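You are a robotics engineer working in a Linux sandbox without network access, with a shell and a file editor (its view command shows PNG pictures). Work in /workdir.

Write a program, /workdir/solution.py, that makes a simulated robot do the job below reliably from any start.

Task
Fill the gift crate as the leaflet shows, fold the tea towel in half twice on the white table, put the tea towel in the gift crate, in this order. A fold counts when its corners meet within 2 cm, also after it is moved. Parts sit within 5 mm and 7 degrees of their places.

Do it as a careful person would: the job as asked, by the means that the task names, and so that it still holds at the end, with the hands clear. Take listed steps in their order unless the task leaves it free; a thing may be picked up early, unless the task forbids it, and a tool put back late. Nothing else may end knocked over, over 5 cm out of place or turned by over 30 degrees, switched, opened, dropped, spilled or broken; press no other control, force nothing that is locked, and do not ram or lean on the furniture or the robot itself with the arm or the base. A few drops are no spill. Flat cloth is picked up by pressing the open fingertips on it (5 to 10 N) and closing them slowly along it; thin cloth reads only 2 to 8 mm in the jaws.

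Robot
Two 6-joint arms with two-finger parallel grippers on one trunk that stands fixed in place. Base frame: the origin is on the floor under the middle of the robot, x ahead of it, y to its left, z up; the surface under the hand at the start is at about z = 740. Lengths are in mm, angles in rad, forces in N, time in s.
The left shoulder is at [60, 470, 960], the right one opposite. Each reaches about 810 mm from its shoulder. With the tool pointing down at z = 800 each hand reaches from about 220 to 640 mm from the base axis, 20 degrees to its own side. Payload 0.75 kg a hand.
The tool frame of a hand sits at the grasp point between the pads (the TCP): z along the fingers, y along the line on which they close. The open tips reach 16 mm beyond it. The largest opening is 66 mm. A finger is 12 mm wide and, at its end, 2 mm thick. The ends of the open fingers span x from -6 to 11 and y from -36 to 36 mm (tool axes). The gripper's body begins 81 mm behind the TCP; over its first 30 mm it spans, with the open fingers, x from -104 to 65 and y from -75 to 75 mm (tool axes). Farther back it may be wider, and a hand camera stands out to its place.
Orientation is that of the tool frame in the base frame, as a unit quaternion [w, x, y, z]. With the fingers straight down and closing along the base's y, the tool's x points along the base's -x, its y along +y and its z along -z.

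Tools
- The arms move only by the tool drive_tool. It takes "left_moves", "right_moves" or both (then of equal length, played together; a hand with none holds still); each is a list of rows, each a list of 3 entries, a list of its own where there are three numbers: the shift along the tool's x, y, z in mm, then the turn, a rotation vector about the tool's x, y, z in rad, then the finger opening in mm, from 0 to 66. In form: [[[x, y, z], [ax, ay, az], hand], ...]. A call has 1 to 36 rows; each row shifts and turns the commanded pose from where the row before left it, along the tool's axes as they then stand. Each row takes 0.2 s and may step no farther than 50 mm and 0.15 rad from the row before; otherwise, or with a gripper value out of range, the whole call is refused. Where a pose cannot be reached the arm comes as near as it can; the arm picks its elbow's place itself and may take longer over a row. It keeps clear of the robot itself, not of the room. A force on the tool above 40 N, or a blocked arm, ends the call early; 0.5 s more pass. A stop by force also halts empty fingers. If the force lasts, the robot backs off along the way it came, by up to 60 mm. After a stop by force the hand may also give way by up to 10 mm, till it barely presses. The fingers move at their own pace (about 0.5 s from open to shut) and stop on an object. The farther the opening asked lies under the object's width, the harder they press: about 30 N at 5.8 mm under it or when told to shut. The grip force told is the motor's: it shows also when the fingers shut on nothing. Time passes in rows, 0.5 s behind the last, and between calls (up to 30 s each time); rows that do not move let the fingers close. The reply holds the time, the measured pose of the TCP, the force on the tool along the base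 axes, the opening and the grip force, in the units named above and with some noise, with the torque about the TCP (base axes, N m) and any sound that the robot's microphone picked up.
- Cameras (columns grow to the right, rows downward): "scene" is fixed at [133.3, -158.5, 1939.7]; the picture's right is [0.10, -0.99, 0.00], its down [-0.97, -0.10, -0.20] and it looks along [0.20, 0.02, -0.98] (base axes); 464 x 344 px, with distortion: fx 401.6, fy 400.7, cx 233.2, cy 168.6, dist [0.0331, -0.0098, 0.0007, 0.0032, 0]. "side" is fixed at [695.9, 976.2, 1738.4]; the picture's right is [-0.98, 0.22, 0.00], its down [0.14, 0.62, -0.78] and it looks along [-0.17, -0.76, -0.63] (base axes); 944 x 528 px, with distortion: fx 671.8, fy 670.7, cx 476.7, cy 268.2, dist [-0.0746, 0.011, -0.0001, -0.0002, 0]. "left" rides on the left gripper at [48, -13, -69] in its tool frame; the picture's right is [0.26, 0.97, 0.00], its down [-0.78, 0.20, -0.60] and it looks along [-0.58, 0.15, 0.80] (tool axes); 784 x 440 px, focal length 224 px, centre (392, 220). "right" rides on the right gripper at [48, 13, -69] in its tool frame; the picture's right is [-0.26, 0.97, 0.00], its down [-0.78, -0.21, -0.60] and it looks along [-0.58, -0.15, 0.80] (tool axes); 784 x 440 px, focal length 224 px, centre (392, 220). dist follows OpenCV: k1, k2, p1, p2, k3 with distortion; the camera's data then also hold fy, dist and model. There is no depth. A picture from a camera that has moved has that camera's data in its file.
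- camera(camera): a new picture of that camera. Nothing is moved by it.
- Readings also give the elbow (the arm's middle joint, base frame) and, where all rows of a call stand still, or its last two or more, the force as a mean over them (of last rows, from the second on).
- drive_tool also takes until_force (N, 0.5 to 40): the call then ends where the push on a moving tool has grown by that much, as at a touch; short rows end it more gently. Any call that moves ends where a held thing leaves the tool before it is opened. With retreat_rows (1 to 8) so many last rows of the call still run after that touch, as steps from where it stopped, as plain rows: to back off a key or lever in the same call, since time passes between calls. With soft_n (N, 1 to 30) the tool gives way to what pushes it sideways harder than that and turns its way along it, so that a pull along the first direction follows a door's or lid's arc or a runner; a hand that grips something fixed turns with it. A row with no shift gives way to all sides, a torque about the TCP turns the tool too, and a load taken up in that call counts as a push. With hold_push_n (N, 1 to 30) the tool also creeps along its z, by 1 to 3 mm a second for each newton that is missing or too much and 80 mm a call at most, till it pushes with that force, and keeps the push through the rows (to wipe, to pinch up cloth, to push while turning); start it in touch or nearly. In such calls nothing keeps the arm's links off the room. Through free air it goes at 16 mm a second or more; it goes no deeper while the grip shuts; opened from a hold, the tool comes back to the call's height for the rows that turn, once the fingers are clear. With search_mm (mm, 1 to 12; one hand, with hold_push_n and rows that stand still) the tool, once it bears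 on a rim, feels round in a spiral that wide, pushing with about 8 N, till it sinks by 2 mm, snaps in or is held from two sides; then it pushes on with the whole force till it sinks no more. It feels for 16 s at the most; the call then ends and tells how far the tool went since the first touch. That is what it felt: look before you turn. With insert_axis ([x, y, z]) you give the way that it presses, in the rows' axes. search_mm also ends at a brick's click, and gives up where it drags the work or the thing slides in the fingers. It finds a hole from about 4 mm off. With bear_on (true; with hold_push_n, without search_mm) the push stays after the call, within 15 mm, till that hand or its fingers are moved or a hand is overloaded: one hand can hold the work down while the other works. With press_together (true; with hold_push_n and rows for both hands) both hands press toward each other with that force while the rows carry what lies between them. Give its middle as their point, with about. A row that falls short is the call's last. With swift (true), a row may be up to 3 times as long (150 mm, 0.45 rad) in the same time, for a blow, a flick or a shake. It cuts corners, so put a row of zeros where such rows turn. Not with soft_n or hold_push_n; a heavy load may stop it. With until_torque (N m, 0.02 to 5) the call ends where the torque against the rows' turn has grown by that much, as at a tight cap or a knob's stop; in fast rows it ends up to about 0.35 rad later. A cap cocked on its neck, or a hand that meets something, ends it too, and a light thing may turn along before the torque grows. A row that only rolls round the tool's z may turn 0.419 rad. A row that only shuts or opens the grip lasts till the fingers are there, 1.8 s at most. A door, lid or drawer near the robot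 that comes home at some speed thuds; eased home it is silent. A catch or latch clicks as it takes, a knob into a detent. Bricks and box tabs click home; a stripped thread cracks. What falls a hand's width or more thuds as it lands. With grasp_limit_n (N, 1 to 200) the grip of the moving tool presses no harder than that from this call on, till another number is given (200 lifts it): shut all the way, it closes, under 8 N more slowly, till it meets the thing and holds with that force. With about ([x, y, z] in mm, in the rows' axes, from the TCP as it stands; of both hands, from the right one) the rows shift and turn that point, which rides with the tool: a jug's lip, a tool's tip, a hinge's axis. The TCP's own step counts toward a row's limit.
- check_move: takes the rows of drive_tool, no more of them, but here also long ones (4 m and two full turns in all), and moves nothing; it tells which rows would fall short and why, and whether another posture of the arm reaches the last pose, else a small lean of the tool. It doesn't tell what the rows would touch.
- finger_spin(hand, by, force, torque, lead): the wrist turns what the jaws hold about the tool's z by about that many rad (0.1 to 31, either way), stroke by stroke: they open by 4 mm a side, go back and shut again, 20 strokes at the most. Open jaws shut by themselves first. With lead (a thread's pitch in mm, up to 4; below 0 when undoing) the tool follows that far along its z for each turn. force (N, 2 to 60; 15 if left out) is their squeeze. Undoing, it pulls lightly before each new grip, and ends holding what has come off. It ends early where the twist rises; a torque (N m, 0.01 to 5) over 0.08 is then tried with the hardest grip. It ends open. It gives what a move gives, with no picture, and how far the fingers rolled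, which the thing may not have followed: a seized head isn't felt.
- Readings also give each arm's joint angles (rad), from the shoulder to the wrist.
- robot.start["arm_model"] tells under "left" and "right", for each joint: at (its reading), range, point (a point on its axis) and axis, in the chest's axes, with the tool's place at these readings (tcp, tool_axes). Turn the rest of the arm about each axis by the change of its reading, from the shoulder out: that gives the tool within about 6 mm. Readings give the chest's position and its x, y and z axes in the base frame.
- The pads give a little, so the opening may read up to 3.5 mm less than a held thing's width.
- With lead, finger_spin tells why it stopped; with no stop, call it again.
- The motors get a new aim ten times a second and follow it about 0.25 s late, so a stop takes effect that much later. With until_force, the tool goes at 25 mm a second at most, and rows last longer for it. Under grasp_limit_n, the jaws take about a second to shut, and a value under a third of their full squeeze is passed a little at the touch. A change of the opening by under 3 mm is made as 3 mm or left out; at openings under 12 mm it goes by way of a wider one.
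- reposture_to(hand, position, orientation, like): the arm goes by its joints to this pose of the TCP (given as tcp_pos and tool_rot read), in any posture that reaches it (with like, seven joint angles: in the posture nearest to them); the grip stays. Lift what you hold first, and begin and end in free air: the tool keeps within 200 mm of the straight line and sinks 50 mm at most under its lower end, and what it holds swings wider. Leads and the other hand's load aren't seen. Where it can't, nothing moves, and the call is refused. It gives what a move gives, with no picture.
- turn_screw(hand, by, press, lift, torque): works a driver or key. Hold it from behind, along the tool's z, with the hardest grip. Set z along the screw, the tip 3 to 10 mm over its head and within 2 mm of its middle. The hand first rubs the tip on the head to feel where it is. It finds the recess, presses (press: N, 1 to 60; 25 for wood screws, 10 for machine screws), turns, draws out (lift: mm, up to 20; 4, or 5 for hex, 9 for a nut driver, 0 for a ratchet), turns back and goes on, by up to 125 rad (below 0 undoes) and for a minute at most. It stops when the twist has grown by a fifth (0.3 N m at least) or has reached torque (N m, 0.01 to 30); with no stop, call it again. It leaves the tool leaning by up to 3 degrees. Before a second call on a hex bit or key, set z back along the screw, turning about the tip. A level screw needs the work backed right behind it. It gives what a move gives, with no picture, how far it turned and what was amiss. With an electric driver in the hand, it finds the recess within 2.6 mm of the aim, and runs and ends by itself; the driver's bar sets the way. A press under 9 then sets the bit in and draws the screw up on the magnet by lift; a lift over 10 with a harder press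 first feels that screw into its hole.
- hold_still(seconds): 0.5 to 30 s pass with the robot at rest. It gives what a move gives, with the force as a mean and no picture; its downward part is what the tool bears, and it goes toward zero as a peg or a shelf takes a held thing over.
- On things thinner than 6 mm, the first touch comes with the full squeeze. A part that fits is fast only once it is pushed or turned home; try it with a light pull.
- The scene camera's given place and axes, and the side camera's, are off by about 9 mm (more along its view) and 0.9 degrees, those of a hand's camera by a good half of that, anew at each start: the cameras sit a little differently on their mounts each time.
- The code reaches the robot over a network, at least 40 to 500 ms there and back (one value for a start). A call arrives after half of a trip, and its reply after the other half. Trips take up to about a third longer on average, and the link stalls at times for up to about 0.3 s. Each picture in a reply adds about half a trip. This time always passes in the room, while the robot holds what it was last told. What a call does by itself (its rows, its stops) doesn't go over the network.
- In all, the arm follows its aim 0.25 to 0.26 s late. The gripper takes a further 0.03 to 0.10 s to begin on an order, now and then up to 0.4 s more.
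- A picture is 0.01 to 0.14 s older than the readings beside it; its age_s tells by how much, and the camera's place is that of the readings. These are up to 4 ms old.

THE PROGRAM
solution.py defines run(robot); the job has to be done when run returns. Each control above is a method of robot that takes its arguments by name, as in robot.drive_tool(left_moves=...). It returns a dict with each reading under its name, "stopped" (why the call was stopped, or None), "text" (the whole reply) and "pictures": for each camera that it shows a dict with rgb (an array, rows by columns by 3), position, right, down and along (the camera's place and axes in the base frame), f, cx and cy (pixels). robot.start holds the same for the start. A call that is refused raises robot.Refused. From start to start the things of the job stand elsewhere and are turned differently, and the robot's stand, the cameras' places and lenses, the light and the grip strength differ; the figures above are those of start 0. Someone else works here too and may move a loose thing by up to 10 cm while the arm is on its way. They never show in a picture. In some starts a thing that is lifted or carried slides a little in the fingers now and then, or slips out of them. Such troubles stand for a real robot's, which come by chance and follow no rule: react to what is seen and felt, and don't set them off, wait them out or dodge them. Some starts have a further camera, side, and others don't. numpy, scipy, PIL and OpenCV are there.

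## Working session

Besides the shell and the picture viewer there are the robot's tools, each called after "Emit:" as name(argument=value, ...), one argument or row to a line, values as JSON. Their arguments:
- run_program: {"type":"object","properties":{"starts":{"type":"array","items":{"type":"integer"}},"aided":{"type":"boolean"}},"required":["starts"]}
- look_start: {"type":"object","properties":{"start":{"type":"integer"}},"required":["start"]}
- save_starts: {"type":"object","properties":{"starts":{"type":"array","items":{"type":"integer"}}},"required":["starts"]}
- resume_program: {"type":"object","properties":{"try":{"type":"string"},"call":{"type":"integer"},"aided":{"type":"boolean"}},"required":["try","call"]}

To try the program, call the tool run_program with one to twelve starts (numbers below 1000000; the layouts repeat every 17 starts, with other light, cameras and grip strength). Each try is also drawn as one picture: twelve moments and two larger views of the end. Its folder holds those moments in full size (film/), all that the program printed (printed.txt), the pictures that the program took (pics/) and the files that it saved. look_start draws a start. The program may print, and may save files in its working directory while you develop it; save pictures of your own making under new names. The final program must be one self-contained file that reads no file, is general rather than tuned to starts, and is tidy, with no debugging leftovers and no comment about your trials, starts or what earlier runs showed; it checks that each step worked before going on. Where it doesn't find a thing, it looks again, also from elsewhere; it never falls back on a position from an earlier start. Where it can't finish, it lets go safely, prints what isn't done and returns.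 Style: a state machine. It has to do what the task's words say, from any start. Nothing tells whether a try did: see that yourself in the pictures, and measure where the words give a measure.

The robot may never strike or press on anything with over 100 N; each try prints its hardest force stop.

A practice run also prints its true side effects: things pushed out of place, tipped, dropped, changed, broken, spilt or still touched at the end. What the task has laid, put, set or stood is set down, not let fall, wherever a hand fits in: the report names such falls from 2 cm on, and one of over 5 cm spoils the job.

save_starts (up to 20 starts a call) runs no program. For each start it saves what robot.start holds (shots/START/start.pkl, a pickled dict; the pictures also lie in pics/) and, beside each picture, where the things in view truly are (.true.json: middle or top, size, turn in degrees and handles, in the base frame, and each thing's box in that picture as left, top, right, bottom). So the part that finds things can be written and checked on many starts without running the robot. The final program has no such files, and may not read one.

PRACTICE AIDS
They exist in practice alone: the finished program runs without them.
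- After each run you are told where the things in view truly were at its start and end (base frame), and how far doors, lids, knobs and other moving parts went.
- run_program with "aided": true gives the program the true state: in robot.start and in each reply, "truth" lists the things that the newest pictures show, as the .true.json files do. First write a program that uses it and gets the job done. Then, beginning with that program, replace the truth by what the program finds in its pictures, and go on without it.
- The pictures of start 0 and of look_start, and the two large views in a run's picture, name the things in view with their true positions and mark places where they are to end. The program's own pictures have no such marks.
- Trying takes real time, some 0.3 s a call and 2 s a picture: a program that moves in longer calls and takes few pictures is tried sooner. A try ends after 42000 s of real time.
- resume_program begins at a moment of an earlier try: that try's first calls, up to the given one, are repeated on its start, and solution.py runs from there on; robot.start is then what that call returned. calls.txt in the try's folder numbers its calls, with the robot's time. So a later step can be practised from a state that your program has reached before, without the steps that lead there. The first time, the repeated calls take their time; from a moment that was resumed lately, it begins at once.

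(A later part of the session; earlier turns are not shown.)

```bash
cd /workdir && cat src/i_towel.py
```

```text
# --------------------------------------------------------------------------
# The tea towel. It is lifted by its corners so that its own weight straightens it.
# --------------------------------------------------------------------------

TOWEL_WIDTH, TOWEL_LENGTH = 300.0, 380.0
DIAGONAL = math.hypot(TOWEL_WIDTH, TOWEL_LENGTH)
NIP = vec(8, 0, 16.5)  # where the fingertips hold cloth, in the tool frame
PINCH, INSET = 30.0, 21.0  # the opening for a pinch, and how far from both edges of a corner it is made
CLOTH = 1.1  # the least opening that cloth gives

Corner = collections.namedtuple("Corner", "tip inward")


def tips(arm):
    return apply(arm.pose, NIP)


def tips_at(point, R):
    return pose(point - R @ NIP, R)


def corner_of(points, outward):
    """The corner of a patch that lies farthest in a direction: the tightest right angle around it."""
    tip = points[(points @ outward).argmax()]
    close = points[np.linalg.norm(points - tip, axis=1) < 50] - tip
    wedges = []
    for angle in heading(-close.mean(0)) + np.linspace(-0.5, 0.5, 41):
        normals = np.array([toward(angle - math.pi / 4), toward(angle + math.pi / 4)])
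        apex = (close @ normals.T).max(0) @ normals
        wedges.append((norm(apex) + 5 * norm(toward(angle) + unit(close.mean(0))), apex, -toward(angle)))
    _, apex, inward = cheapest(wedges)
    return Corner(at_height(tip + apex * min(1, 6 / (norm(apex) + 1e-6)), TABLE), inward)


class Folder:
    def __init__(self, bench):
        self.bench = bench
        self.left, self.right = bench.arms
        self.site = None  # the middle of the line on which the folds are to lie
        self.yaws = {}  # for each hand that holds the towel, how it is turned

    def hold_poses(self, arm, point, yaw, before):
        """(cost, pose) for the ways to hold the fingertips at a point."""
        way = heading(point - arm.shoulder)
        for lean, aside, turn in itertools.product(np.arange(0, 1.45, 0.12), (0, -0.5, 0.5), (0, -0.4, 0.4)):
            T = tips_at(point, downward(yaw + turn, lean, way + aside))
            yield arm.strain(T) + abs(lean - 0.35) + abs(aside) + 5 * abs(turn) + norm(gap(before, T)[3:]), T

    def pinch_poses(self, arm, point, lines):
        """(cost, pose) for the ways to pinch at a point; the fingers close on a level line, best one of these."""
        for line, side, turn, lean in itertools.product(lines, (-1, 1), np.arange(-3, 4) * 0.2, np.arange(0.12, 1, 0.12)):
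            R = downward(line + side * math.pi / 2 + turn, lean)
            T = tips_at(at_height(point, TABLE + 2 + 3 * math.sin(lean)), R)
            yield arm.strain(T) + arm.strain(shifted(T, 50 * UP)) / 3 + abs(lean - 0.4) + 8 * turn ** 2, T

    def choose(self, *offers):
        """One pose from each hand's offers: the cheapest that keep clear of the room and of each other."""
        obstacles, shape = [(ROOM, pose(-20 * UP))] + self.bench.things(), hand(PINCH)
        ranked = [sorted((option for option in offer if option[0] < math.inf), key=lambda option: option[0])
                  for offer in offers]
        clear = [itertools.islice((option for option in options if clearance(shape, option[1], obstacles, 9) > 8), 25)
                 for options in ranked]
        for choice in sorted(itertools.product(*clear), key=lambda choice: sum(cost for cost, _ in choice)):
            first, *others = poses = [T for _, T in choice]
            if clearance(shape, first, [(shape, T) for T in others]) > 24:
                return poses
        raise Trouble("the hands cannot get there")

    def play(self, *paths):
        """Cloth that shifts in the fingers may stop a call, so go on for as long as they still feel it."""
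        for _ in range(8):
            stopped = self.bench.run(*paths)
            if any(arm.width < CLOTH for arm in self.yaws):
                raise Trouble("it has left the fingers")
            if not stopped:
                return
            if "left the tool" not in stopped:
                break
        raise Trouble(stopped)

    def draw(self, *stops, step=28.0):
        """Take the hands that hold the towel through stops, each a point for every such hand, the left first."""
        paths = [Path(arm) for arm in self.bench.arms if arm in self.yaws]
        for points in stops:
            begins = [apply(path.end, NIP) for path in paths]
            legs = math.ceil(max(map(norm, np.subtract(points, begins))) / 150 + 0.01)
            turns = [wrap(self.yaws[path.arm] - tool_yaw(path.end)) for path in paths]
            for rest in np.linspace(1, 0, legs + 1)[1:]:
                goals = self.choose(*(self.hold_poses(path.arm, point + rest * (begin - point),
                                                      self.yaws[path.arm] - rest * turn, path.end)
                                      for path, point, begin, turn in zip(paths, points, begins, turns)))
                effort = max(norm(gap(path.end, T) * (1, 1, 1, 150, 150, 150)) for path, T in zip(paths, goals))
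                for path, T in zip(paths, goals):
                    path.line(T, rows=math.ceil(effort / step + 0.01))
        self.play(*paths)
        dbg('  drew', [path.arm.width for path in paths], *[tips(path.arm).round() for path in paths], '|', *own())  # DEV

    def pinch(self, jobs, opening=PINCH):
        """Press the open fingertips on the cloth, close them slowly and lift. `jobs` gives each arm a point and lines."""
        bench = self.bench
        goals = dict(zip(jobs, self.choose(*(self.pinch_poses(arm, *job) for arm, job in jobs.items()))))
        dbg('  pinch', *[(arm.side, apply(T, NIP).round(), round(tool_yaw(T) / DEG), round(math.acos(-T[2, 2]) / DEG)) for arm, T in goals.items()])  # DEV
        for arm, T in goals.items():
            bench.go(arm, shifted(T, 55 * UP), opening)
        bench.move(*(Path(arm).line(shifted(T, 12 * UP), 20) for arm, T in goals.items()))
        bench.settle(*goals, tries=1)
        # A soft arm pushes straight down when it is sent down and back.
        paths = [Path(arm).line(T, 5).by(4 * unit(at_height(arm.shoulder - T[:3, 3], 0)) - 7 * UP, 5)
                 for arm, T in goals.items()]
        for path, width in itertools.product(paths, [*np.linspace(opening, 14, 5)[1:], 0]):
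            path.open(width).by(-0.1 * UP)
        self.play(*paths)
        dbg('  pinched', *[(arm.width, (tips(arm) - apply(T, NIP)).round(), arm.force[2]) for arm, T in goals.items()])  # DEV
        self.play(*(Path(arm).line(shifted(T, 30 * UP), 10) for arm, T in goals.items()))
        [bench.look(arm) for arm in goals]; dbg('  lifted', [arm.width for arm in goals], *own())  # DEV
        self.yaws.update({arm: tool_yaw(T) for arm, T in goals.items() if arm.width > CLOTH})

    def pinch_corners(self, corners, extra=0.0):
        self.pinch({arm: (tip + (INSET + extra / 2) * math.sqrt(2) * inward, heading(inward) + vec(-45, 45) * DEG)
                    for arm, (tip, inward) in corners.items()}, PINCH + extra)

    def release(self, *arms):
        for arm in arms:
            del self.yaws[arm]
        self.play(*(Path(arm).open(24).wait(1).by(20 * UP, 8).by(45 * UP, 25) for arm in arms))

    def face_inward(self):
        """From now on, turn the hands so that their cameras look past the edges of the towel."""
        self.yaws = {arm: -0.85 * arm.outward for arm in self.yaws}

    def corner_in(self, view, expected):
        """The corner that a view shows near an expected one, and whether all around its tip is in sight."""
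        points = self.bench.towel_points(view, near(pose(expected.tip), 120), 1.0)
        if len(points) < 500:
            return expected, False
        found = corner_of(points, -expected.inward)
        around = found.tip + [6 * toward(angle) for angle in range(6)]
        clear = view.shows(around).all() and abs(found.tip - expected.tip).max() < 108
        dbg('  corner', view.arm and view.arm.side, clear, (found.tip - expected.tip)[:2].round(), round(heading(found.inward) / DEG), 'true', (min(own(), key=lambda c: norm(c - found.tip)) - found.tip).round())  # DEV
        return found, clear

    def find_corner(self, arm, corner):
        """Look closely for the corner that is expected to lie like this one."""
        seen = corner
        for distance in (220, 300, 220):
            seen, clear = self.corner_in(self.bench.peek(arm, seen.tip, distance, lean=0.2), Corner(seen.tip, corner.inward))
            if clear:
                return seen
        raise Trouble("a corner is not to be seen")

    def take_corners(self, corners):
        """Pinch a corner with each of these arms, and try again with a wider bite where that fails."""
        for attempt in range(4):
            found = {arm: self.find_corner(arm, corner) for arm, corner in corners.items()}
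            self.pinch_corners(found, 4 * attempt)
            corners = {arm: corner for arm, corner in found.items() if arm not in self.yaws}
            if not corners:
                return
        raise Trouble("the fingers do not catch it")

    def make_room(self):
        """Choose where to fold, and move the empty block off that place."""
        bench = self.bench
        x = max(bench.edges[0] + 40, 280)
        fixed, loose = (ndimage.distance_transform_edt(bench.free_space(things)[FLOOR[:, 0, 0] > x] > 0) * CELL
                        for things in (bench.things(bench.block), [(BLOCK, bench.block.pose)]))

        def margin(room, y):
            return room[:round(250 / CELL), abs(FLOOR[0, :, 1] - y) < TOWEL_WIDTH / 2].min()

        def cost(y):
            stretch = norm(self.left.shoulder[:2] - (x + TOWEL_LENGTH / 2, abs(y) - TOWEL_WIDTH / 2))
            return (abs(y - 30) / 150 + 4 * ramp(stretch, 660, 740) ** 2
                    + 6 * ramp(margin(fixed, y), 70, 10) ** 2 + 2 * ramp(margin(loose, y), 60, 25))
        y = min(range(-200, 260, 10), key=cost)
        self.site = vec(x, y, TABLE)
        dbg('site', self.site, margin(fixed, y), margin(loose, y))  # DEV
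        return State.MOVE_BLOCK if margin(loose, y) < 30 else State.LIFT_TOWEL

    def patch(self, view):
        points = self.bench.towel_points(view)
        if len(points) < 300:
            raise Trouble("the towel is not to be seen")
        return points

    def lift_towel(self):
        """Take the heap by the part that sticks out most."""
        bench = self.bench
        bench.park()
        middle = self.patch(bench.look()).mean(0)
        for attempt in range(4):
            points = self.patch(bench.peek(self.left, middle - 30 * EX, 330, lean=0.05))
            middle = points.mean(0)
            end = max(points, key=lambda p: norm(p - middle) - 0.3 * p[0])
            inward = unit(points[np.linalg.norm(points - end, axis=1) < 50].mean(0) - end)
            dbg('end', end, *own())  # DEV
            bench.heap, self.swaps = None, 0
            self.pinch({self.left: (end + (26 + 8 * attempt) * inward, [0, 1, 2])}, 40 + 8 * attempt)
            if self.yaws:
                self.draw([at_height(middle, TABLE + 220)], step=35)
                return State.TAKE_DIAGONAL
        raise Trouble("the fingers do not catch it")

    def hanging_length(self, holder, taker):
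        """How far the towel hangs down from one hand, seen from the side by the other."""
        top = tips(holder)
        offers = []
        for aside, distance, height in itertools.product(np.arange(-3, 4) * 0.3, (170, 210), (60, 100, 140)):
            way = heading(top - taker.shoulder) + aside
            T = tips_at(at_height(top, TABLE + height) - distance * toward(way), downward(way, 0.5))
            offers.append((taker.strain(T) + abs(aside) + height / 40 - distance / 100, T))
        self.bench.go(taker, *self.choose(offers), OPEN)
        view = self.bench.look(taker)
        rows, columns = np.nonzero(self.bench.towel_pixels(view))
        points = view.on_plane(np.c_[columns, rows], top, at_height(top - view.eye, 0))
        heights = points[np.linalg.norm((points - top)[:, :2], axis=1) < 150, 2]
        if len(heights) < 100:
            raise Trouble("it does not hang from the hand")
        dbg('hangs', top[2] - heights.min(), 'true', top[2] - own()[:, 2].min(), view.eye)  # DEV
        return min(top[2] - heights.min(), DIAGONAL - 15)

    def take_diagonal(self):
        """Let the towel hang from one hand, trail its lowest corner over the table, and pinch that with the other."""
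        bench = self.bench
        (holder,) = self.yaws
        taker = bench.other(holder)
        inward = unit(vec(-0.6, holder.outward, 0))
        end = self.site + (45, 110 * holder.outward, 0)
        while norm((end - 270 * inward - holder.shoulder)[:2]) > 660:
            end = end + 10 * holder.outward * EY
        self.face_inward()
        self.draw([end - 270 * inward + DIAGONAL * UP], step=35)
        length = self.hanging_length(holder, taker)
        self.draw(*([end - rest * inward + (length + height) * UP] for rest, height in ((270, 15), (160, -65), (0, -85))),
                  step=22)
        self.take_corners({taker: Corner(end - 140 * inward, inward)})
        self.span, self.swaps = length - INSET * math.sqrt(2), self.swaps + 1
        if length > DIAGONAL - 60 and holder.width < 6 or self.swaps > 3:
            return State.TAKE_EDGE
        stops = {holder: end + (30, 0, 50), taker: end - 190 * inward + 260 * UP}
        self.draw([stops[arm] for arm in bench.arms])
        self.release(holder)
        bench.withdraw(holder, vec(0, 120 * holder.outward, 60), 40)
        return State.TAKE_DIAGONAL

    def abreast(self, x, y, height, apart):
        return [self.site + (x, y + side * apart / 2, height) for side in (1, -1)]

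    def farthest(self, x, y, apart):
        """How far, up to x, both hands can go beyond the site."""
        while max(norm((point - arm.shoulder)[:2]) for arm, point in zip(self.bench.arms, self.abreast(x, y, 0, apart))) > 700:
            x -= 10
        return x

    def lay(self, y, apart, hanging, edge):
        """Lower the hanging towel while drawing it toward the robot; its lower edge stays `edge` beyond the site."""
        far = self.farthest(edge + 30, y, apart)
        self.draw(self.abreast(far, y, hanging + 45, apart), step=32)
        self.bench.look()  # DEV
        self.draw(self.abreast(far - 45, y, hanging - 15, apart), self.abreast(far / 2 - 30, y, hanging - far / 4, apart),
                  self.abreast(-20, y, hanging - far + 30, apart), step=22)

    def take_edge(self):
        """Held along its diagonal, the towel trails its other two corners over the table. Pinch one of them."""
        self.face_inward()
        apart = self.span - 25
        y = apart / 2 - 130
        far = self.farthest(575 - self.site[0], y, apart)
        self.draw(self.abreast(120, y, 370, 280), self.abreast(far, y, 305, apart))
        self.bench.look()  # DEV
        self.draw(self.abreast(0.35 * far, y, 140, apart), self.abreast(0, y, 120, apart), step=22)
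        self.bench.look()  # DEV
        left, right = self.abreast(0, y, 0, apart)
        self.draw([left + (35, -20, 25), right + 100 * UP])
        self.release(self.left)
        self.take_corners({self.left: Corner(right + (170, TOWEL_WIDTH ** 2 / DIAGONAL - 55, 0), unit((-1, 0.4, 0)))})
        return State.SPREAD

    def far_corners(self, y, edge, width):
        return [Corner(tip, unit((-1, -side, 0))) for tip, side in zip(self.abreast(edge, y, 0, width), (1, -1))]

    def spread(self):
        """Lay the towel down so that its two free corners lie flat and uncovered."""
        apart, hanging = TOWEL_WIDTH - 2 * INSET - 25, TOWEL_LENGTH - 5
        self.face_inward()
        self.draw([tips(self.left) + 150 * UP, tips(self.right) + 130 * UP], self.abreast(130, 0, hanging, apart))
        self.lay(0, apart, hanging, 240)
        self.draw(self.abreast(40, 0, 70, apart), self.abreast(75, 0, 20, apart))
        self.release(*self.bench.arms)
        return State.FIRST_FOLD

    def fold(self, y, width, length):
        """Lay half of the hanging towel down, bring the held corners onto those that lie, and let go."""
        bench, yaws, edge = self.bench, self.yaws, length / 2 + 22
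        self.face_inward()
        self.lay(y, width - 2 * INSET - 3, length - 5, edge)
        expected = self.far_corners(y, edge, width)
        seen = [self.corner_in(bench.look(arm), corner) for arm, corner in zip(bench.arms, expected)]
        bench.look()  # DEV
        left, right = (corner.tip for corner, _ in seen)
        along = unit(left - right)
        back = np.cross(UP, along)
        ends = np.array([(left + right) / 2 + side * (width / 2 - INSET - 1) * along + (INSET + 2) * back for side in (1, -1)])
        begins = np.array([tips(arm) for arm in bench.arms])
        reach = norm((ends - begins).mean(0)[:2])
        self.yaws = yaws
        self.draw(0.8 * begins + 0.2 * ends + 0.2 * reach * UP, 0.4 * begins + 0.6 * ends + 0.2 * reach * UP,
                  ends + 28 * UP, ends + 12 * UP, step=16)
        bench.settle(*bench.arms, within=2.0, tries=1)
        [bench.look(arm) for arm in bench.arms]; dbg('before release', *own(), *ends)  # DEV
        self.release(*bench.arms)
        [bench.look(arm) for arm in bench.arms]; dbg('folded', *own())  # DEV
        self.corners = [Corner(tip, unit(back - side * along)) for tip, side in ((left, 1), (right, -1))]

    def first_fold(self):
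        self.take_corners(dict(zip(self.bench.arms, self.far_corners(0, 240, TOWEL_WIDTH))))
        self.draw(self.abreast(150, 0, 200, TOWEL_WIDTH - 2 * INSET - 3))
        self.fold(0, TOWEL_WIDTH, TOWEL_LENGTH)
        return State.SECOND_FOLD

    def second_fold(self):
        """Lift the folded towel by one end, give it a quarter turn in the air, and fold it again."""
        bench = self.bench
        bench.park(); bench.look()  # DEV
        turn = 1 if self.site[1] > 0 else -1
        far, opposite = self.corners[::-turn]
        close = Corner(far.tip + unit(far.inward + opposite.inward) * TOWEL_LENGTH / 2, -opposite.inward)
        seeker = self.right if turn > 0 else self.left
        ends = [self.find_corner(seeker, corner) for corner in (far, close)]
        bench.move(bench.aside(seeker))
        self.pinch_corners(dict(zip(bench.arms, ends[::turn])), 6)
        points = [at_height(tips(arm), TABLE) for arm in bench.arms]
        self.draw([point + (0, turn * 90, TOWEL_WIDTH + 25) for point in points])
        middle, half = (tips(self.left) + tips(self.right)) / 2, (points[0] - points[1]) / 2
        for k in (1, 2, 3):
            self.yaws = {arm: yaw + turn * math.pi / 6 for arm, yaw in self.yaws.items()}
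            self.draw([middle + side * rot(turn * k * math.pi / 6 * UP) @ half for side in (1, -1)])
        self.fold(float(np.clip(-30 - self.site[1], -55, 55)), TOWEL_LENGTH / 2 - 6, TOWEL_WIDTH)
        return State.STOW

    def stow(self):
        """Take the folded towel by its spine, and draw it over the rim into the crate."""
        bench, arm = self.bench, self.right
        bench.park(); bench.look()  # DEV
        back = unit(self.corners[0].inward + self.corners[1].inward)
        middle = (self.corners[0].tip + self.corners[1].tip) / 2 + TOWEL_WIDTH / 4 * back
        points = self.patch(bench.peek(arm, middle + 30 * EX, 280, lean=0.1))
        middle = points.mean(0)
        spine = middle + ((points - middle) @ back).max() * back
        dbg(LOG.truth['tea towel'], spine)  # DEV
        self.pinch({arm: (spine - 22 * back, [heading(back)])}, 56)
        self.draw([middle + 150 * UP], [middle + 230 * UP])
        self.yaws[arm] = 0.3 + wrap(heading(bench.crate[:3, 0]) - 0.3, math.pi)
        bench.look(arm); bench.peek(self.left, middle + 140 * UP, 350, lean=1.0)  # DEV
        self.draw([apply(bench.crate, (0, -150, 230))])
        self.draw(*([apply(bench.crate, (0, y, z))] for y, z in ((-150, 170), (-90, 140), (-20, 75), (22, 32))), step=16)
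        bench.look(arm)  # DEV
        self.release(arm)
        bench.peek(arm, apply(bench.crate, (0, -30, 0)), 260); bench.park(); bench.look(); dbg(LOG.truth['tea towel'])  # DEV
        return State.DONE
```

```bash
cd /workdir && cat src/g_bench.py src/j_job.py
```

```text
# --------------------------------------------------------------------------
# The bench: what stands where, and moving and looking among it
# --------------------------------------------------------------------------

WORK_AREA, CELL = ((190, -680), (810, 520)), 3.0
FLOOR = floor_plan(*WORK_AREA, CELL, TABLE)


def near(T, reach):
    return T[:2, 3] - reach, T[:2, 3] + reach


def standing(T, z=TABLE):
    return level(at_height(T[:3, 3], z), heading(T[:3, 0]))


def table_edges(view):
    """Where the white table ends toward the robot, and on the left."""
    light = np.nan_to_num(view.read(view.shades.min(-1), FLOOR), nan=-3)
    x, y = FLOOR[:, 0, 0], FLOOR[0, :, 1]
    along_x = np.percentile(light[:, abs(y) < 330], 70, axis=1)
    along_y = np.percentile(light[abs(x - 460) < 150], 70, axis=0)
    rise, fall = (ndimage.gaussian_filter1d(np.exp(profile), 2, order=1) for profile in (along_x, along_y))
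    return x[(rise * (x < 340)).argmax()], y[(fall * (y > 250)).argmin()]


class Bench(Rig):
    def __init__(self, robot):
        super().__init__(robot)
        self.parts = leaflet_parts()
        self.block = Part("block", BLOCK, (0, 0), 0, TWOFOLD,
                          [Grip((0, 0, 13), 0, lean, 44, abs(lean - 20) / 30) for lean in (0, 15, 30)])
        self.marks = {}  # model: landmark, for the things that stand still
        self.fixtures = {}  # model: pose, for the holder and the leaflet
        self.heap = None  # the room that the crumpled towel takes up
        self.edges = None  # the table's near x and its left y

    @property
    def crate(self):
        return self.marks[CRATE].pose

    def other(self, arm):
        return self.left if arm is self.right else self.right

    def load(self, arm):
        return next((part for part in self.parts + [self.block] if part.arm is arm), None)

    def things(self, without=None):
        """The rigid things on the table, each with its pose."""
        found = list(self.fixtures.items())
        found += [(part.model, part.pose) for part in self.parts + [self.block]
                  if part.pose is not None and part is not without and not part.packed]
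        if CRATE in self.marks:
            found += [(CRATE, self.crate)] + [(part.model, self.crate @ part.home) for part in self.parts if part.packed]
        return found

    def obstacles(self, without=None):
        return [(ROOM, pose())] + self.things(without)

    def surroundings(self, arm):
        """All that an arm has to pass: the obstacles, the towel, and the other hand with its load."""
        other = self.other(arm)
        found, load = self.obstacles() + [(hand(round(other.width)), other.pose)], self.load(other)
        found += [] if self.heap is None else [(self.heap, pose())]
        return found + ([] if load is None else [(load.model, other.pose @ load.in_hand)])

    def free_space(self, things):
        """For each point of FLOOR, how far it is from these things and from the table's edges."""
        free = ((FLOOR[..., 0] > self.edges[0]) & (FLOOR[..., 1] < self.edges[1])).astype(np.uint8)
        for solid, T in things:
            cells = (apply(T, solid.points) - FLOOR[0, 0])[:, 1::-1] / CELL
            cv2.fillConvexPoly(free, cv2.convexHull(cells.round().astype(np.int32)), 0)
        return ndimage.distance_transform_edt(free) * CELL

    def way(self, arm, T, opening=None):
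        return route(arm, T, arm.opening if opening is None else opening, self.load(arm), self.surroundings(arm))

    def go(self, arm, T, opening=None):
        self.move(self.way(arm, T, opening))

    def aside(self, arm):
        """The way to a place where the arm covers nothing."""
        return self.way(arm, pose((280, 690 * arm.outward, 990), downward(0.3 * arm.outward)))

    def park(self):
        self.move(*map(self.aside, self.arms))

    def squeeze(self, arm, opening):
        self.move(Path(arm).open(opening).wait(1))

    def withdraw(self, arm, d, step=12.0):
        """Go straight by d, as far as that is in reach."""
        ends = [shifted(arm.goal, share * d) for share in (1, 0.6, 0.3)]
        self.move(Path(arm).line(next((T for T in ends if arm.strain(T) < math.inf), ends[-1]), step))

    def peek(self, arm, point, distance, yaw=0.0, lean=0.25):
        self.go(arm, gaze(arm, point, distance, yaw, lean), OPEN)
        return self.look(arm)

    def mark(self, model, view, fit):
        self.marks[model] = self.survey.landmark(fit.pose)
        self.sighted(view, self.marks[model], fit)

    def recognise(self, view, model, shift=4.0, turn=0.015):
        """Look for a standing thing where it was, and learn from it. Tells whether it shows there."""
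        pivot = None if view.arm is None else pose(view.arm.pose[:3, 3])
        fit = model.fit(view, self.marks[model].pose, shift, turn, pivot)
        seen = fit.merit > 0.5 and fit.used.mean() > (0.15 if model is CRATE else 0.5)
        dbg('  rec', view.arm and view.arm.side, model.colour, len(model.parts), fit.count, fit.merit, g6(fit.x)) if fit.count else 0  # DEV
        if seen:
            self.sighted(view, self.marks[model], fit)
        return seen

    def observe(self, view, first=None):
        """Learn from all the standing things in a view, beginning with one that may be far off."""
        if view.arm is not None and view.arm.width > 50:
            self.seat_camera(view)
        if first is None or self.recognise(view, first, 7.0, 0.035):
            for model in [model for model in self.marks if model is not first]:
                self.recognise(view, model)

    def search(self, find, arm=None, last=None):
        """Look for a thing where it was last, then from above, then from all around. Gives view and fit."""
        def views():
            if arm is not None:
                yield self.peek(arm, last[:3, 3], 330), near(last, 150)
            self.park()
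            yield self.look(), WORK_AREA
            for x, y in itertools.product((620, 380), (330, 110, -110, -330, -550)):
                seeker, other = self.arms if y > 0 else self.arms[::-1]
                if not self.load(seeker):
                    self.move(self.aside(other))
                    yield self.peek(seeker, vec(x, y, TABLE), 380), near(pose((x, y, 0)), 230)
        for view, area in views():
            fit = find(view, *area)
            dbg('  search', view.arm and view.arm.side, fit and fit.merit, fit and fit.pose[:3, 3])  # DEV
            if fit is not None:
                return view, fit
        raise Trouble("it is nowhere to be seen")

    def acquire(self, arm, model, find, distance):
        """First sight of a landmark by a hand whose camera may still be off by some degrees."""
        place = self.marks[model].pose
        for yaw, lean in ((0, 0.1), (0.5, 0.3), (-0.5, 0.3)):
            view = self.peek(arm, place[:3, 3], distance, yaw, lean)
            rough = find(view, *near(place, 90))
            guesses = [place]
            if rough is not None:
                turn = wrap(heading(rough.pose[:3, 0]) - heading(place[:3, 0]), math.pi / 2)
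                guesses.append(level(rough.pose[:3, 3], heading(place[:3, 0]) + turn))
            fit = max((model.fit(view, guess, shift, 0.05, pose(pivot[:3, 3])) for guess in guesses
                       for shift, pivot in ((18, arm.pose), (10, guess))), key=lambda fit: fit.merit)
            dbg('  acquire', arm.side, rough and rough.merit, fit.count, fit.merit, g6(fit.x))  # DEV
            if fit.merit > 0.45 and fit.used.mean() > 0.4:
                return view, fit
        raise Trouble("the hand's camera does not show it")

    def locate_crate(self):
        """Find the crate and which way it faces, and calibrate the right arm on it."""
        def weigh(view, fit):
            pivot = None if view.arm is None else pose(view.arm.pose[:3, 3])
            first = fit.pose @ QUARTERS[-round(heading((inv(mark.first) @ fit.pose)[:3, 0]) / (math.pi / 2))]
            fits = [CRATE.fit(view, first @ turn, 2, 0.008, pivot) for turn in QUARTERS]
            best = max(fits, key=lambda fit: fit.merit)
            dbg('  crate', fit.count, [round(f.merit, 2) for f in fits], g6(fit.x))  # DEV
            if best.merit > 0.5:
                self.sighted(view, mark, best)
            merits[:] += [fit.merit for fit in fits]
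            mark.turn = QUARTERS[merits.argmax()]
        self.marks.pop(CRATE, None)
        view, fit = self.search(find_crate)
        mark, merits = self.survey.landmark(fit.pose), np.zeros(4)
        self.marks[CRATE] = mark
        weigh(view, fit)
        weigh(*self.acquire(self.right, CRATE, find_crate, 330))
        for distance, yaw, lean in ((280, 0.7, 0.5), (250, 1.6, 0.1), (250, -0.6, -0.1), (220, -1.5, 0.5)):
            view = self.peek(self.right, self.crate[:3, 3], distance, yaw, lean)
            self.seat_camera(view)
            weigh(view, CRATE.fit(view, self.crate, 7, 0.035, pose(self.right.pose[:3, 3])))

    def masked(self, view, without=None):
        """The view with all the parts hidden that are packed or held."""
        view, placed = copy.copy(view), []
        for part in self.parts:
            if part is not without and (part.packed or part.arm is not None):
                T = self.crate @ part.home if part.packed else part.arm.pose @ part.in_hand
                placed += [apply(T, piece) for piece in part.model.parts]
        view.hidden = view.hidden | view.cover(placed, 3)
        return view

    def towel_pixels(self, view):
        """The largest patches of red checks in a view, as a mask."""
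        jars = view.cover([apply(T, model.points) for model, T in self.things() if model in JARS.values()], 3)
        red = (view.shades @ vec(1, -1.8, 0.8) > 0.11) & (view.shades[..., 0] > -1.9) & (view.hidden | jars == 0)
        labels, count = ndimage.label(red, np.ones((3, 3)))
        sizes = np.r_[0, np.bincount(labels.ravel())[1:]]
        return (ndimage.binary_fill_holes((sizes > max(150, sizes.max() / 6))[labels]) > view.hidden).astype(np.uint8)

    def towel_points(self, view, area=WORK_AREA, cell=CELL, z=TABLE + 2):
        """The points of a level grid that the towel covers."""
        plan = floor_plan(*area, cell, z)
        return plan[sample(255 * self.towel_pixels(view), view.project(plan)) > 127]

    def look_at_crate(self, arm):
        """A view of the crate, in which it lies exactly where it is thought to stand. Follows it if it has slid."""
        view = self.look(arm)
        bare = self.masked(view)
        fit = CRATE.fit(bare, self.crate, (4, 4, 2), 0.012, pose(arm.pose[:3, 3]))
        dbg('  crate', arm.side, fit.count, fit.merit, g6(fit.x))  # DEV
        if fit.count >= 15 and fit.merit > 0.45:
            if arm is self.right and (norm(fit.x[:2]) > 2.5 or abs(fit.x[5]) > 0.012):
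                self.mark(CRATE, bare, fit)
            else:
                self.sighted(bare, self.marks[CRATE], fit)
            view.T = bare.T if arm is self.right else self.crate @ inv(fit.pose) @ bare.T
        elif fit.count >= 15 and arm is self.right:
            raise Trouble("the crate is not where it was")
        return view

    def check_load(self, part, *views):
        """Make sure that the hand still holds the part, and measure how."""
        arm = part.arm
        if not part.grip.fits(arm.width):
            raise Trouble("it is not in the fingers")
        belief = Belief(arm.pose @ part.in_hand, (2, 0.6, 2), (0.015, 0.05, 0.015), arm.pose @ pose(TIP - 6 * UP))
        for view in views or [self.look(arm)]:
            fit = part.model.refit(self.masked(view, part), belief)
            dbg('  load', view.arm.side, part.name, arm.width, fit.count, fit.merit, g6(fit.x), 'err', err(part, fit.pose), rel_err(self, part, fit.pose))  # DEV
            if fit.merit > 0.35:
                belief = fit
        part.in_hand = inv(arm.pose) @ belief.pose


# --------------------------------------------------------------------------
# The state machine
# --------------------------------------------------------------------------

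class Job:
    def __init__(self, robot):
        self.bench = Bench(robot)
        self.packer, self.folder = Packer(self.bench), Folder(self.bench)
        self.state = State.SURVEY
        self.mishaps = collections.Counter()

    def steps(self):
        """For each state, its step and the state that follows a mishap in it."""
        packer, folder = self.packer, self.folder
        return {
            State.SURVEY: (packer.survey, State.SURVEY),
            State.NEXT_PART: (packer.next_part, State.RESCUE_PART),
            State.FIND_PART: (packer.find_part, State.RESCUE_PART),
            State.PICK: (packer.pick, State.RESCUE_PART),
            State.CARRY: (packer.carry, State.RESCUE_PART),
            State.HAND_OVER: (packer.hand_over, State.RESCUE_PART),
            State.SET_ASIDE: (packer.set_aside, State.RESCUE_PART),
            State.PLACE: (packer.place, State.RESCUE_PART),
            State.CHECK_PART: (packer.check_part, State.RESCUE_PART),
            State.RESCUE_PART: (packer.rescue_part, State.RESCUE_PART),
            State.MAKE_ROOM: (folder.make_room, State.GIVE_UP),
            State.MOVE_BLOCK: (self.move_block, State.GIVE_UP),
            State.LIFT_TOWEL: (folder.lift_towel, State.GIVE_UP),
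            State.TAKE_DIAGONAL: (folder.take_diagonal, State.GIVE_UP),
            State.TAKE_EDGE: (folder.take_edge, State.GIVE_UP),
            State.SPREAD: (folder.spread, State.GIVE_UP),
            State.FIRST_FOLD: (folder.first_fold, State.GIVE_UP),
            State.SECOND_FOLD: (folder.second_fold, State.GIVE_UP),
            State.STOW: (folder.stow, State.GIVE_UP),
        }

    def move_block(self):
        bench, packer, block = self.bench, self.packer, self.bench.block
        reserved = Solid(box((-30, -180, 0), (280, 180, 10)) + self.folder.site)
        _, grip, T = cheapest(packer.ways(bench.left, block, block.pose))
        for place in packer.free_places(block, pose(R=T[:3, :3]), T[:3, 3], reserved):
            aside = access(bench.left, block, place, grip, grip.wide, bench.obstacles(block))[1]
            if aside is not None:
                dbg('block to', aside[:3, 3])  # DEV
                block.home = block.pose
                packer.take(block, bench.left, grip, T)
                packer.put_down(block, aside)
                break
        return State.LIFT_TOWEL

    def run(self):
        while self.state not in (State.DONE, State.GIVE_UP):
            step, fallback = self.steps()[self.state]
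            checkpoint(self)  # DEV
            try:
                self.state = step()
            except Trouble as trouble:
                dbg('TROUBLE', self.state.name, trouble); [self.bench.look(a) for a in (*self.bench.arms, None)]  # DEV
                self.mishaps[self.packer.part] += 1
                self.state = fallback if self.mishaps[self.packer.part] < 4 else State.GIVE_UP


def run(robot):
    Job(robot).run()
```

```bash
cd /workdir && cat src/h_fill.py exp/dev.py exp/full.py exp/res.py
```

```text
# --------------------------------------------------------------------------
# Filling the crate. Each step returns the state that follows it.
# --------------------------------------------------------------------------

State = enum.Enum("State", "SURVEY NEXT_PART FIND_PART PICK CARRY HAND_OVER SET_ASIDE PLACE CHECK_PART RESCUE_PART "
                           "MAKE_ROOM MOVE_BLOCK LIFT_TOWEL TAKE_DIAGONAL TAKE_EDGE SPREAD FIRST_FOLD SECOND_FOLD STOW "
                           "RESCUE_TOWEL TIDY INSPECT DONE GIVE_UP")


class Packer:
    def __init__(self, bench):
        self.bench = bench
        self.left, self.right = bench.arms
        self.part = None

    def survey(self):
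        """Find all the things, and calibrate the arms and the scene camera on them."""
        bench = self.bench
        for arm in bench.arms:
            bench.align(arm)
        bench.park()
        above = bench.look()
        finders = {DIVIDER_IN_BLOCK: find_divider, FULL_HOLDER: find_holder, LEAFLET: find_leaflet}
        finders.update({jar: functools.partial(find_jar, jar) for jar in JARS.values()})
        for model, find in finders.items():
            fit = find(above, *WORK_AREA)
            bench.mark(model, *((above, fit) if fit else bench.search(find)))
        self.note_places(above)
        bench.locate_crate()
        bench.move(bench.aside(self.right))
        view, fit = bench.acquire(self.left, DIVIDER_IN_BLOCK, find_divider, 300)
        bench.sighted(view, bench.marks[DIVIDER_IN_BLOCK], fit)
        bench.recognise(view, FULL_HOLDER, 7, 0.03)
        bench.observe(bench.peek(self.left, fit.pose[:3, 3], 260, 0.9, 0.5), DIVIDER_IN_BLOCK)
        for yaw, lean in ((-1.6, 0.3), (-0.9, 0.0)):
            bench.go(self.left, pose((400, 80, 930), downward(yaw, lean)))
            bench.observe(bench.look(self.left), CRATE)
        self.note_places(above)
        return State.NEXT_PART

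    def note_places(self, above):
        bench = self.bench
        above.T = above.placed(bench.scene.error)
        bench.edges = table_edges(above)
        bench.block.pose, holder = bench.marks[DIVIDER_IN_BLOCK].pose, bench.marks[FULL_HOLDER].pose
        bench.fixtures.update({HOLDER: holder, LEAFLET: bench.marks[LEAFLET].pose})
        for part in bench.parts:
            if part.model is DIVIDER:
                part.pose = bench.block.pose @ IN_BLOCK
            else:
                part.pose = holder @ IN_HOLDER[part.name] if part.name in IN_HOLDER else bench.marks[part.model].pose
        heap = bench.towel_points(above, cell=7, z=TABLE + 20) - 20 * UP
        bench.heap = Solid(np.vstack([heap, (heap + heap.mean(0)) / 2 + 55 * UP])) if len(heap) else None
        dbg('places', *[err(p, p.pose)[:2] for p in bench.parts], vec(*bench.edges), bench.marks[LEAFLET].pose[:2, 3], heap.mean(0))  # DEV

    def next_part(self):
        self.part = next((part for part in self.bench.parts if not part.packed), None)
        if self.part is None:
            return State.MAKE_ROOM
        return State.FIND_PART if self.part.pose is None else State.PICK

    def find_part(self):
        raise RuntimeError("lost")

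    def rescue_part(self):
        """After a mishap: rise clear, and go on with the part if it is still held."""
        bench, part = self.bench, self.part
        if part.arm is not None and not part.grip.fits(part.arm.width):
            part.last, part.arm = part.arm.pose @ part.in_hand, None
        elif part.pose is not None:
            part.last, part.pose = part.pose, None
        for arm in bench.arms:
            if arm is not part.arm:
                bench.squeeze(arm, max(arm.opening, arm.width + 10))
                bench.withdraw(arm, 45 * -arm.goal[:3, 2])
        if part.arm is None:
            return State.FIND_PART
        bench.withdraw(part.arm, 45 * UP)
        bench.check_load(part)
        return State.CARRY

    def ways(self, arm, part, T, placing=False):
        return accesses(arm, part, T, self.bench.obstacles(part), placing)

    def placings(self, part):
        return self.ways(self.right, part, self.bench.crate @ part.home, True)

    def best_pick(self, part, T, placings):
        """(cost, arm, grip, turned pose) for the best way to get a part from T into the crate without setting it down."""
        direct = cheapest((pick[0] + placing[0], self.right, *pick[1:]) for pick in self.ways(self.right, part, T)
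                          for placing in placings if pick[1] is placing[1])
        if direct[1] is not None or part.model in JARS.values():
            return direct
        cost, pick = handover(part, self.left, self.ways(self.left, part, T), self.right, placings)[:2]
        return direct if pick is None else (cost, self.left, *pick[1:])

    def sight(self, arm, part, belief):
        """What is known of the part's pose after a look with the hand's camera."""
        fit = part.model.refit(self.bench.look(arm, alone=True), belief)
        dbg('  sight', part.name, fit.count, fit.merit, g6(fit.x), 'err', err(part, fit.pose))  # DEV
        if fit.merit < (0.4 if isinstance(belief, Belief) else 0.22):
            raise Trouble("it is not where it was")
        return fit

    def close_in(self, arm, part, grip, T, shift, turn):
        """Guide the hand onto a part that is expected at T, and shut it. Gives the part's pose in the hand."""
        bench = self.bench
        belief = Belief(T, shift, turn, T @ pose(part.model.high * UP / 2))
        oblique = side_look(arm, T @ grip.tool, bench.surroundings(arm)) if grip.width < 30 else None
        if oblique is not None:
            bench.go(arm, oblique, OPEN)
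            with contextlib.suppress(Trouble):
                belief = self.sight(arm, part, belief)
        bench.go(arm, backed(belief.pose @ grip.tool, 65), OPEN)
        belief = self.sight(arm, part, belief)
        bench.move(Path(arm).open(grip.wide).line(backed(belief.pose @ grip.tool, 28), 25))
        bench.settle(arm, tries=1)
        T = self.sight(arm, part, belief).pose
        bench.move(Path(arm).line(backed(T @ grip.tool, 24)).line(T @ grip.tool, 12))
        bench.settle(arm, within=2.0, tries=1)
        bench.squeeze(arm, 0)
        dbg('  closed', arm.width, g6(gap(T @ grip.tool, arm.pose)))  # DEV
        if not grip.fits(arm.width):
            raise Trouble("the fingers missed it")
        held = inv(arm.pose) @ T
        return shifted(held, -EY * apply(held @ grip.tool, TIP)[1])

    def take(self, part, arm, grip, T):
        bench = self.bench
        dbg('pick', part.name, arm.side, gs(grip))  # DEV
        if norm(bench.other(arm).pose[:3, 3] - T[:3, 3]) < 450:
            bench.move(bench.aside(bench.other(arm)))
        part.in_hand = self.close_in(arm, part, grip, T, vec(7, 7, 2), vec(0.015, 0.015, 0.02))
        part.arm, part.grip, part.pose = arm, grip, None
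        for model in [model for model in bench.marks if part.model in model.members]:
            del bench.marks[model]
        bench.move(Path(arm).by(8 * UP).by(40 * UP, 14))
        bench.check_load(part)

    def pick(self):
        part = self.part
        choice = self.best_pick(part, part.pose, self.placings(part))
        if choice[1] is None:
            choice = cheapest((cost, arm, grip, T) for arm in self.bench.arms
                              for cost, grip, T in self.ways(arm, part, part.pose))
        if choice[1] is None:
            raise Trouble("no hand can take it")
        self.take(part, *choice[1:])
        return State.CARRY

    def carry(self):
        """Choose how the part gets from the hand that holds it to its place."""
        part, placings = self.part, self.placings(self.part)
        if part.arm is self.right and any(placing[1] is part.grip for placing in placings):
            return State.PLACE
        if part.arm is self.left and part.model not in JARS.values():
            return State.HAND_OVER
        return State.SET_ASIDE

    def hand_over(self):
        bench, part, giver, taker = self.bench, self.part, self.left, self.right
        plan = handover(part, giver, [(0, part.grip)], taker, self.placings(part))
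        if plan[1] is None:
            return State.SET_ASIDE
        _, _, (_, grip, _), T, turn = plan
        dbg('hand over', gs(grip), plan[0], T[:3, 3], heading(T[:3, 0]), heading(turn[:3, 0]))  # DEV
        bench.go(giver, T @ inv(part.in_hand))
        bench.check_load(part)
        held = self.close_in(taker, part, grip, giver.pose @ part.in_hand @ turn, 4.0, 0.025)
        bench.squeeze(giver, part.grip.wide)
        part.arm, part.grip, part.in_hand = taker, grip, held
        bench.move(Path(giver).line(backed(giver.goal, 50), 25))
        return State.PLACE

    def free_places(self, part, attitude, wish, reserved=None):
        """Poses on the table with room for the part in an attitude, those nearest to a wish first."""
        bench = self.bench
        room = bench.free_space(bench.things(part) + [(solid, pose()) for solid in (bench.heap, reserved) if solid])
        spots, space = FLOOR[::4, ::4].reshape(-1, 3), room[::4, ::4].ravel()
        cost = np.linalg.norm(spots - wish, axis=1) + 300 * ramp(space, 75, 30) + 1e4 * (space < 26)
        for spot, turn in itertools.product(spots[np.argsort(cost)[:240]], ROUND[:12:3]):
            T = pose(spot) @ turn @ attitude
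            if sample(room, (apply(T, part.model.points) - FLOOR[0, 0])[:, 1::-1] / CELL).min() > 5:
                yield T

    def put_down(self, part, T):
        bench, arm = self.bench, part.arm
        seat = T @ inv(part.in_hand)
        bench.go(arm, shifted(seat, 40 * UP))
        bench.move(Path(arm).line(shifted(seat, 8 * UP), 15))
        bench.settle(arm, tries=1)
        bench.move(Path(arm).line(shifted(seat, -2.5 * UP), 3))
        self.let_go(part, T, part.grip.wide)

    def let_go(self, part, T, opening):
        bench, arm = self.bench, part.arm
        bench.squeeze(arm, opening)
        part.arm, part.pose = None, T
        away = [backed(shifted(arm.goal, rise * UP), distance) for rise, distance in ((0, 25), (12, 50), (20, 70))]
        bench.move(Path(arm).line(away[0], 12).line(away[1]).open(OPEN).line(away[2]))

    def set_aside(self):
        """Put the part where it can be taken with a better grip, or by the other hand."""
        bench, part, placings = self.bench, self.part, self.placings(self.part)
        for place in self.free_places(part, pose(), vec(420, -20, TABLE)):
            T = access(part.arm, part, place, part.grip, part.grip.wide, bench.obstacles())[1]
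            if T is not None and self.best_pick(part, T, placings)[1] is not None:
                dbg('set aside', T[:3, 3])  # DEV
                self.put_down(part, T)
                return State.PICK
        raise Trouble("there is no room to set it down")

    def watch(self, part):
        """Measure the held part against the crate; a thin one from the side as well."""
        bench = self.bench
        views = [bench.look_at_crate(arm) for arm in (self.right, self.left)[:1 if part.model in JARS.values() else 2]]
        bench.check_load(part, *views[::-1])

    def vantage(self, point, tool):
        """A pose from which the left hand's camera sees a point under the right hand, which is at `tool`."""
        obstacles = self.bench.obstacles() + [(hand(OPEN), shifted(tool, z * UP)) for z in (0, -50)]
        poses = [gaze(self.left, point, distance, lean=0.85) for distance in range(220, 460, 30)]
        return next((T for T in poses if clearance(hand(OPEN), T, obstacles, 40) >= 40), poses[-1])

    def thread(self, arm, part, T):
        """Start the divider into its slots: one end first, then that end against the wall, then the other."""
        def held(along, depth, tilt, across=0.0, yaw=0.0):
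            end = DIVIDER.high * EX
            return T @ pose(end + (along, across, part.entry - depth), rot((0, tilt, yaw))) @ pose(-end) @ inv(part.in_hand)
        path, tilt = Path(arm), 4 * DEG
        path.line(held(-3.5, -3, tilt), 4)
        for i, depth in enumerate(np.linspace(-3, 8, 31)):
            path.add(held(-3.5, depth, tilt, across=2 * math.sin(i * math.pi / 6)))
        path.line(held(3.5, 8, tilt), 2)
        for i, share in enumerate(np.linspace(1, 0, 31)):
            path.add(held(3.5, 8, share * tilt, yaw=0.01 * math.sin(i * math.pi / 6)))
        self.bench.move(path.line(held(0, 9, 0), 2))
        self.watch(part)
        off = gap(np.eye(4), inv(T) @ arm.pose @ part.in_hand)
        dbg('  thread', g6(off), g6(gap(arm.goal, arm.pose)), arm.force, seat_err(part))  # DEV
        if abs(off[4]) > 2.2 * DEG:
            raise Trouble("one end has missed its slot")

    def sink(self, arm, part, T):
        """Lower the part to T, stirring it gently where it meets an edge."""
        seat = T @ inv(part.in_hand)
        height, stuck = gap(seat, arm.pose)[2], 0
        while height > 1.0 and stuck < 7:
            press = 5 if height > part.entry - 7 else 14
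            low = shifted(seat, max(height - press, -2.5) * UP)
            path = Path(arm).correct(0.8, height=False).line(low, press / 3)
            for i in range(1, 25 if stuck > 1 else 0):
                phase, size = i * math.pi / 12, 0.45 * stuck
                stir = size * vec(1.3 * math.sin(phase), math.sin(4 * phase), 0, 0, 0, 0.006 * math.sin(3 * phase))
                path.add(T @ twist(stir) @ inv(T) @ low)
            self.bench.move(path)
            before, height = height, gap(seat, arm.pose)[2]
            dbg('  sink', stuck, g6(gap(seat, arm.pose)), arm.force)  # DEV
            stuck = stuck + 1 if height > before - 2 else 0
            if stuck and height < 8:
                return
        if stuck:
            raise Trouble("it does not go in")

    def place(self):
        bench, part, arm = self.bench, self.part, self.right
        cost, turned = access(arm, part, bench.crate @ part.home, part.grip, part.grip.ajar, bench.obstacles())
        if turned is None:
            return State.SET_ASIDE
        home = inv(bench.crate) @ turned
        dbg('place', part.name, cost)  # DEV

        def above(height):
            return shifted(bench.crate @ home, (part.entry + height) * UP) @ inv(part.in_hand)
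        bench.go(arm, above(25))
        if part.model not in JARS.values():
            bench.go(self.left, self.vantage(turned[:3, 3] + 45 * UP, above(25)), OPEN)
        for height in (14, 12) if part.model is DIVIDER else (6, 3):
            self.watch(part)
            bench.move(Path(arm).line(above(height), 10))
            bench.settle(arm, within=0.8)
        if part.model is DIVIDER:
            self.thread(arm, part, bench.crate @ home)
        self.sink(arm, part, bench.crate @ home)
        self.let_go(part, bench.crate @ home, part.grip.ajar)
        return State.CHECK_PART

    def check_part(self):
        """See that the part sits in its place."""
        bench, part = self.bench, self.part
        part.packed = True
        views = [bench.look_at_crate(arm) for arm in (self.right, self.left)[:1 if part.model in JARS.values() else 2]]
        home = bench.crate @ part.home
        fit = Belief(home, (3, 3, 4), 0.04, home @ pose(part.model.high * UP / 2))
        for view in views[::-1]:
            fit = part.model.refit(bench.masked(view, part), fit)
            dbg('verify', part.name, view.arm.side, fit.count, fit.merit, g6(gap(np.eye(4), inv(home) @ fit.pose)), 'true', seat_err(part))  # DEV
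        return State.NEXT_PART

NAMES = {'red jar': 'rhubarb sauce jar', 'purple jar': 'chia jam jar', 'yellow jar': 'maple syrup jar', 'green jar': 'chutney jar', 'divider': 'crate divider', 'spoon': 'jam spoon', 'dipper': 'syrup dipper'}
def g6(g): return np.r_[g[:3], g[3:] / DEG].round(1)
def gs(g): return '%s/%d/w%d' % (apply(g.tool, TIP).round(), round(math.acos(-g.tool[2, 2]) / DEG), g.width)
def err(part, T):
    t = LOG.truth.get(NAMES[part.name])
    if not t: return '--'
    return np.r_[apply(T, part.model.high * UP / 2) - t['centre'], wrap(heading(T[:3, 0]) / DEG - t['yaw'], 180) * (part.turns is TWOFOLD), math.acos(min(1, T[2, 2])) / DEG, t['tilt']].round(1)
def seat_err(part):
    t, c = LOG.truth.get(NAMES[part.name]), LOG.truth.get('gift crate')
    if not t: return '--'
    C = level(at_height(c['centre'], 740), c['yaw'] * DEG)
    return np.r_[apply(inv(C @ part.home), t['centre']) - part.model.high * UP / 2, wrap(t['yaw'] - c['yaw'], 180), t['tilt']].round(1)
def rel_err(b, part, T):
    t, c = LOG.truth.get(NAMES[part.name]), LOG.truth.get('gift crate')
    if not t: return '--'
    return (apply(inv(b.crate) @ T, part.model.high * UP / 2) - apply(inv(level(at_height(c['centre'], 740), c['yaw'] * DEG)), t['centre'])).round(1)
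def own(): return np.array(LOG.truth['tea towel']['own_corners'])
def checkpoint(job):
    "save what is needed to resume"
    b = job.bench
    dbg('==', job.state.name)
    d = dict(state=job.state.name, err=[o.error for o in (b.scene, b.left, b.right)], seat=[a.seat for a in b.arms],
             arm=[(a.command, a.opening, a.aim, a.trim, a.play) for a in b.arms], crate=b.crate if CRATE in b.marks else None,
             fix=list(b.fixtures.values()), heap=b.heap and b.heap.parts[0], edges=b.edges,
             parts=[dict(p.__dict__, model=None, grips=None, turns=None, arm=p.arm and p.arm.side, grip=p.grip and p.grips.index(p.grip)) for p in b.parts + [b.block]],
             part=job.packer.part and job.packer.part.name,
             folder={k: [tuple(c) for c in v] if k == 'corners' and v else v for k, v in job.folder.__dict__.items() if k not in ('bench', 'left', 'right', 'yaws')}, yaws={a.side: y for a, y in job.folder.yaws.items()})
    _cps[LOG.n] = d; _pk.dump(_cps, open('cp.pkl', 'wb'))
_cps = {}
def restore(robot, run, n):
    d = _pk.load(open('/workdir/runs/%s/cp.pkl' % run, 'rb'))[n]
    now = robot.start
    first = _pk.load(open('/workdir/shots/0/start.pkl', 'rb'))
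    robot.start = first; job = Job(robot); b = job.bench; robot.start = dict(now, pictures=now.get('pictures') or {})
    b.survey = Survey()
    for o, e, s in zip((b.scene, b.left, b.right), d['err'], (SCENE_SPREAD, ARM_SPREAD, ARM_SPREAD)):
        o.error = e; b.survey.register(o, s); b.survey.add([o], lambda x, e=e, s=s: (x - e) / s * 30)
    for a, s, c in zip(b.arms, d['seat'], d['arm']):
        a.read(now if 'left_tcp_pos' in now else robot.hold_still(seconds=0.5)); a.seat = s; a.command, a.opening, a.aim, a.trim, a.play = c
    b.marks[CRATE] = m = b.survey.landmark(d['crate']); b.survey.add([m], lambda e: e / vec(.5, .5, .003))
    b.fixtures = dict(zip((HOLDER, LEAFLET), d['fix'])); b.heap = None if d['heap'] is None else Solid(d['heap']); b.edges = d['edges']
    for p, q in zip(b.parts + [b.block], d['parts']):
        p.__dict__.update({k: v for k, v in q.items() if k in ('pose', 'last', 'in_hand', 'packed', 'home')})
        p.arm = q['arm'] and getattr(b, q['arm']); p.grip = None if q['grip'] is None else p.grips[min(q['grip'], len(p.grips) - 1)]
        if p.name == d['part']: job.packer.part = p
    job.folder.__dict__.update(d['folder']); job.folder.yaws = {getattr(b, k): v for k, v in d['yaws'].items()}
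    job.folder.corners = [Corner(*c) for c in d['folder'].get('corners') or []]
    job.state = State[d['state']]
    return job
def guarded(f):
    try: f()
    except Exception as e:
        import traceback; dbg(traceback.format_exc()); print(repr(e)[:200])
def auto_restore(robot):
    import glob
    now = robot.start
    for fn in sorted(glob.glob('/workdir/runs/*/cp.pkl'))[::-1]:
        cps = _pk.load(open(fn, 'rb')); f = open(fn.replace('cp.pkl', 'log.pkl'), 'rb'); last = hit = None
        while True:
            try: n, name, kw, r, t = _pk.load(f)
            except Exception: break
            last = r if 'left_tcp_pos' in r else last
            if n in cps and abs(last['time_s'] - now.get('time_s', last['time_s'])) < 4:
                if 'left_tcp_pos' not in now: now = robot.start = robot.hold_still(seconds=0.5)
                if all(norm(np.subtract(last[k], now[k])) < 1.2 for k in ('left_tcp_pos', 'right_tcp_pos')):
                    hit = n
        if hit is not None: dbg('restored', fn, hit); job = restore(robot, fn.split('/')[-2], hit); job.bench.look(); return job

def run(robot):
    guarded(lambda: Job(robot).run())

def run(robot):
    guarded(lambda: auto_restore(robot).run())
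```

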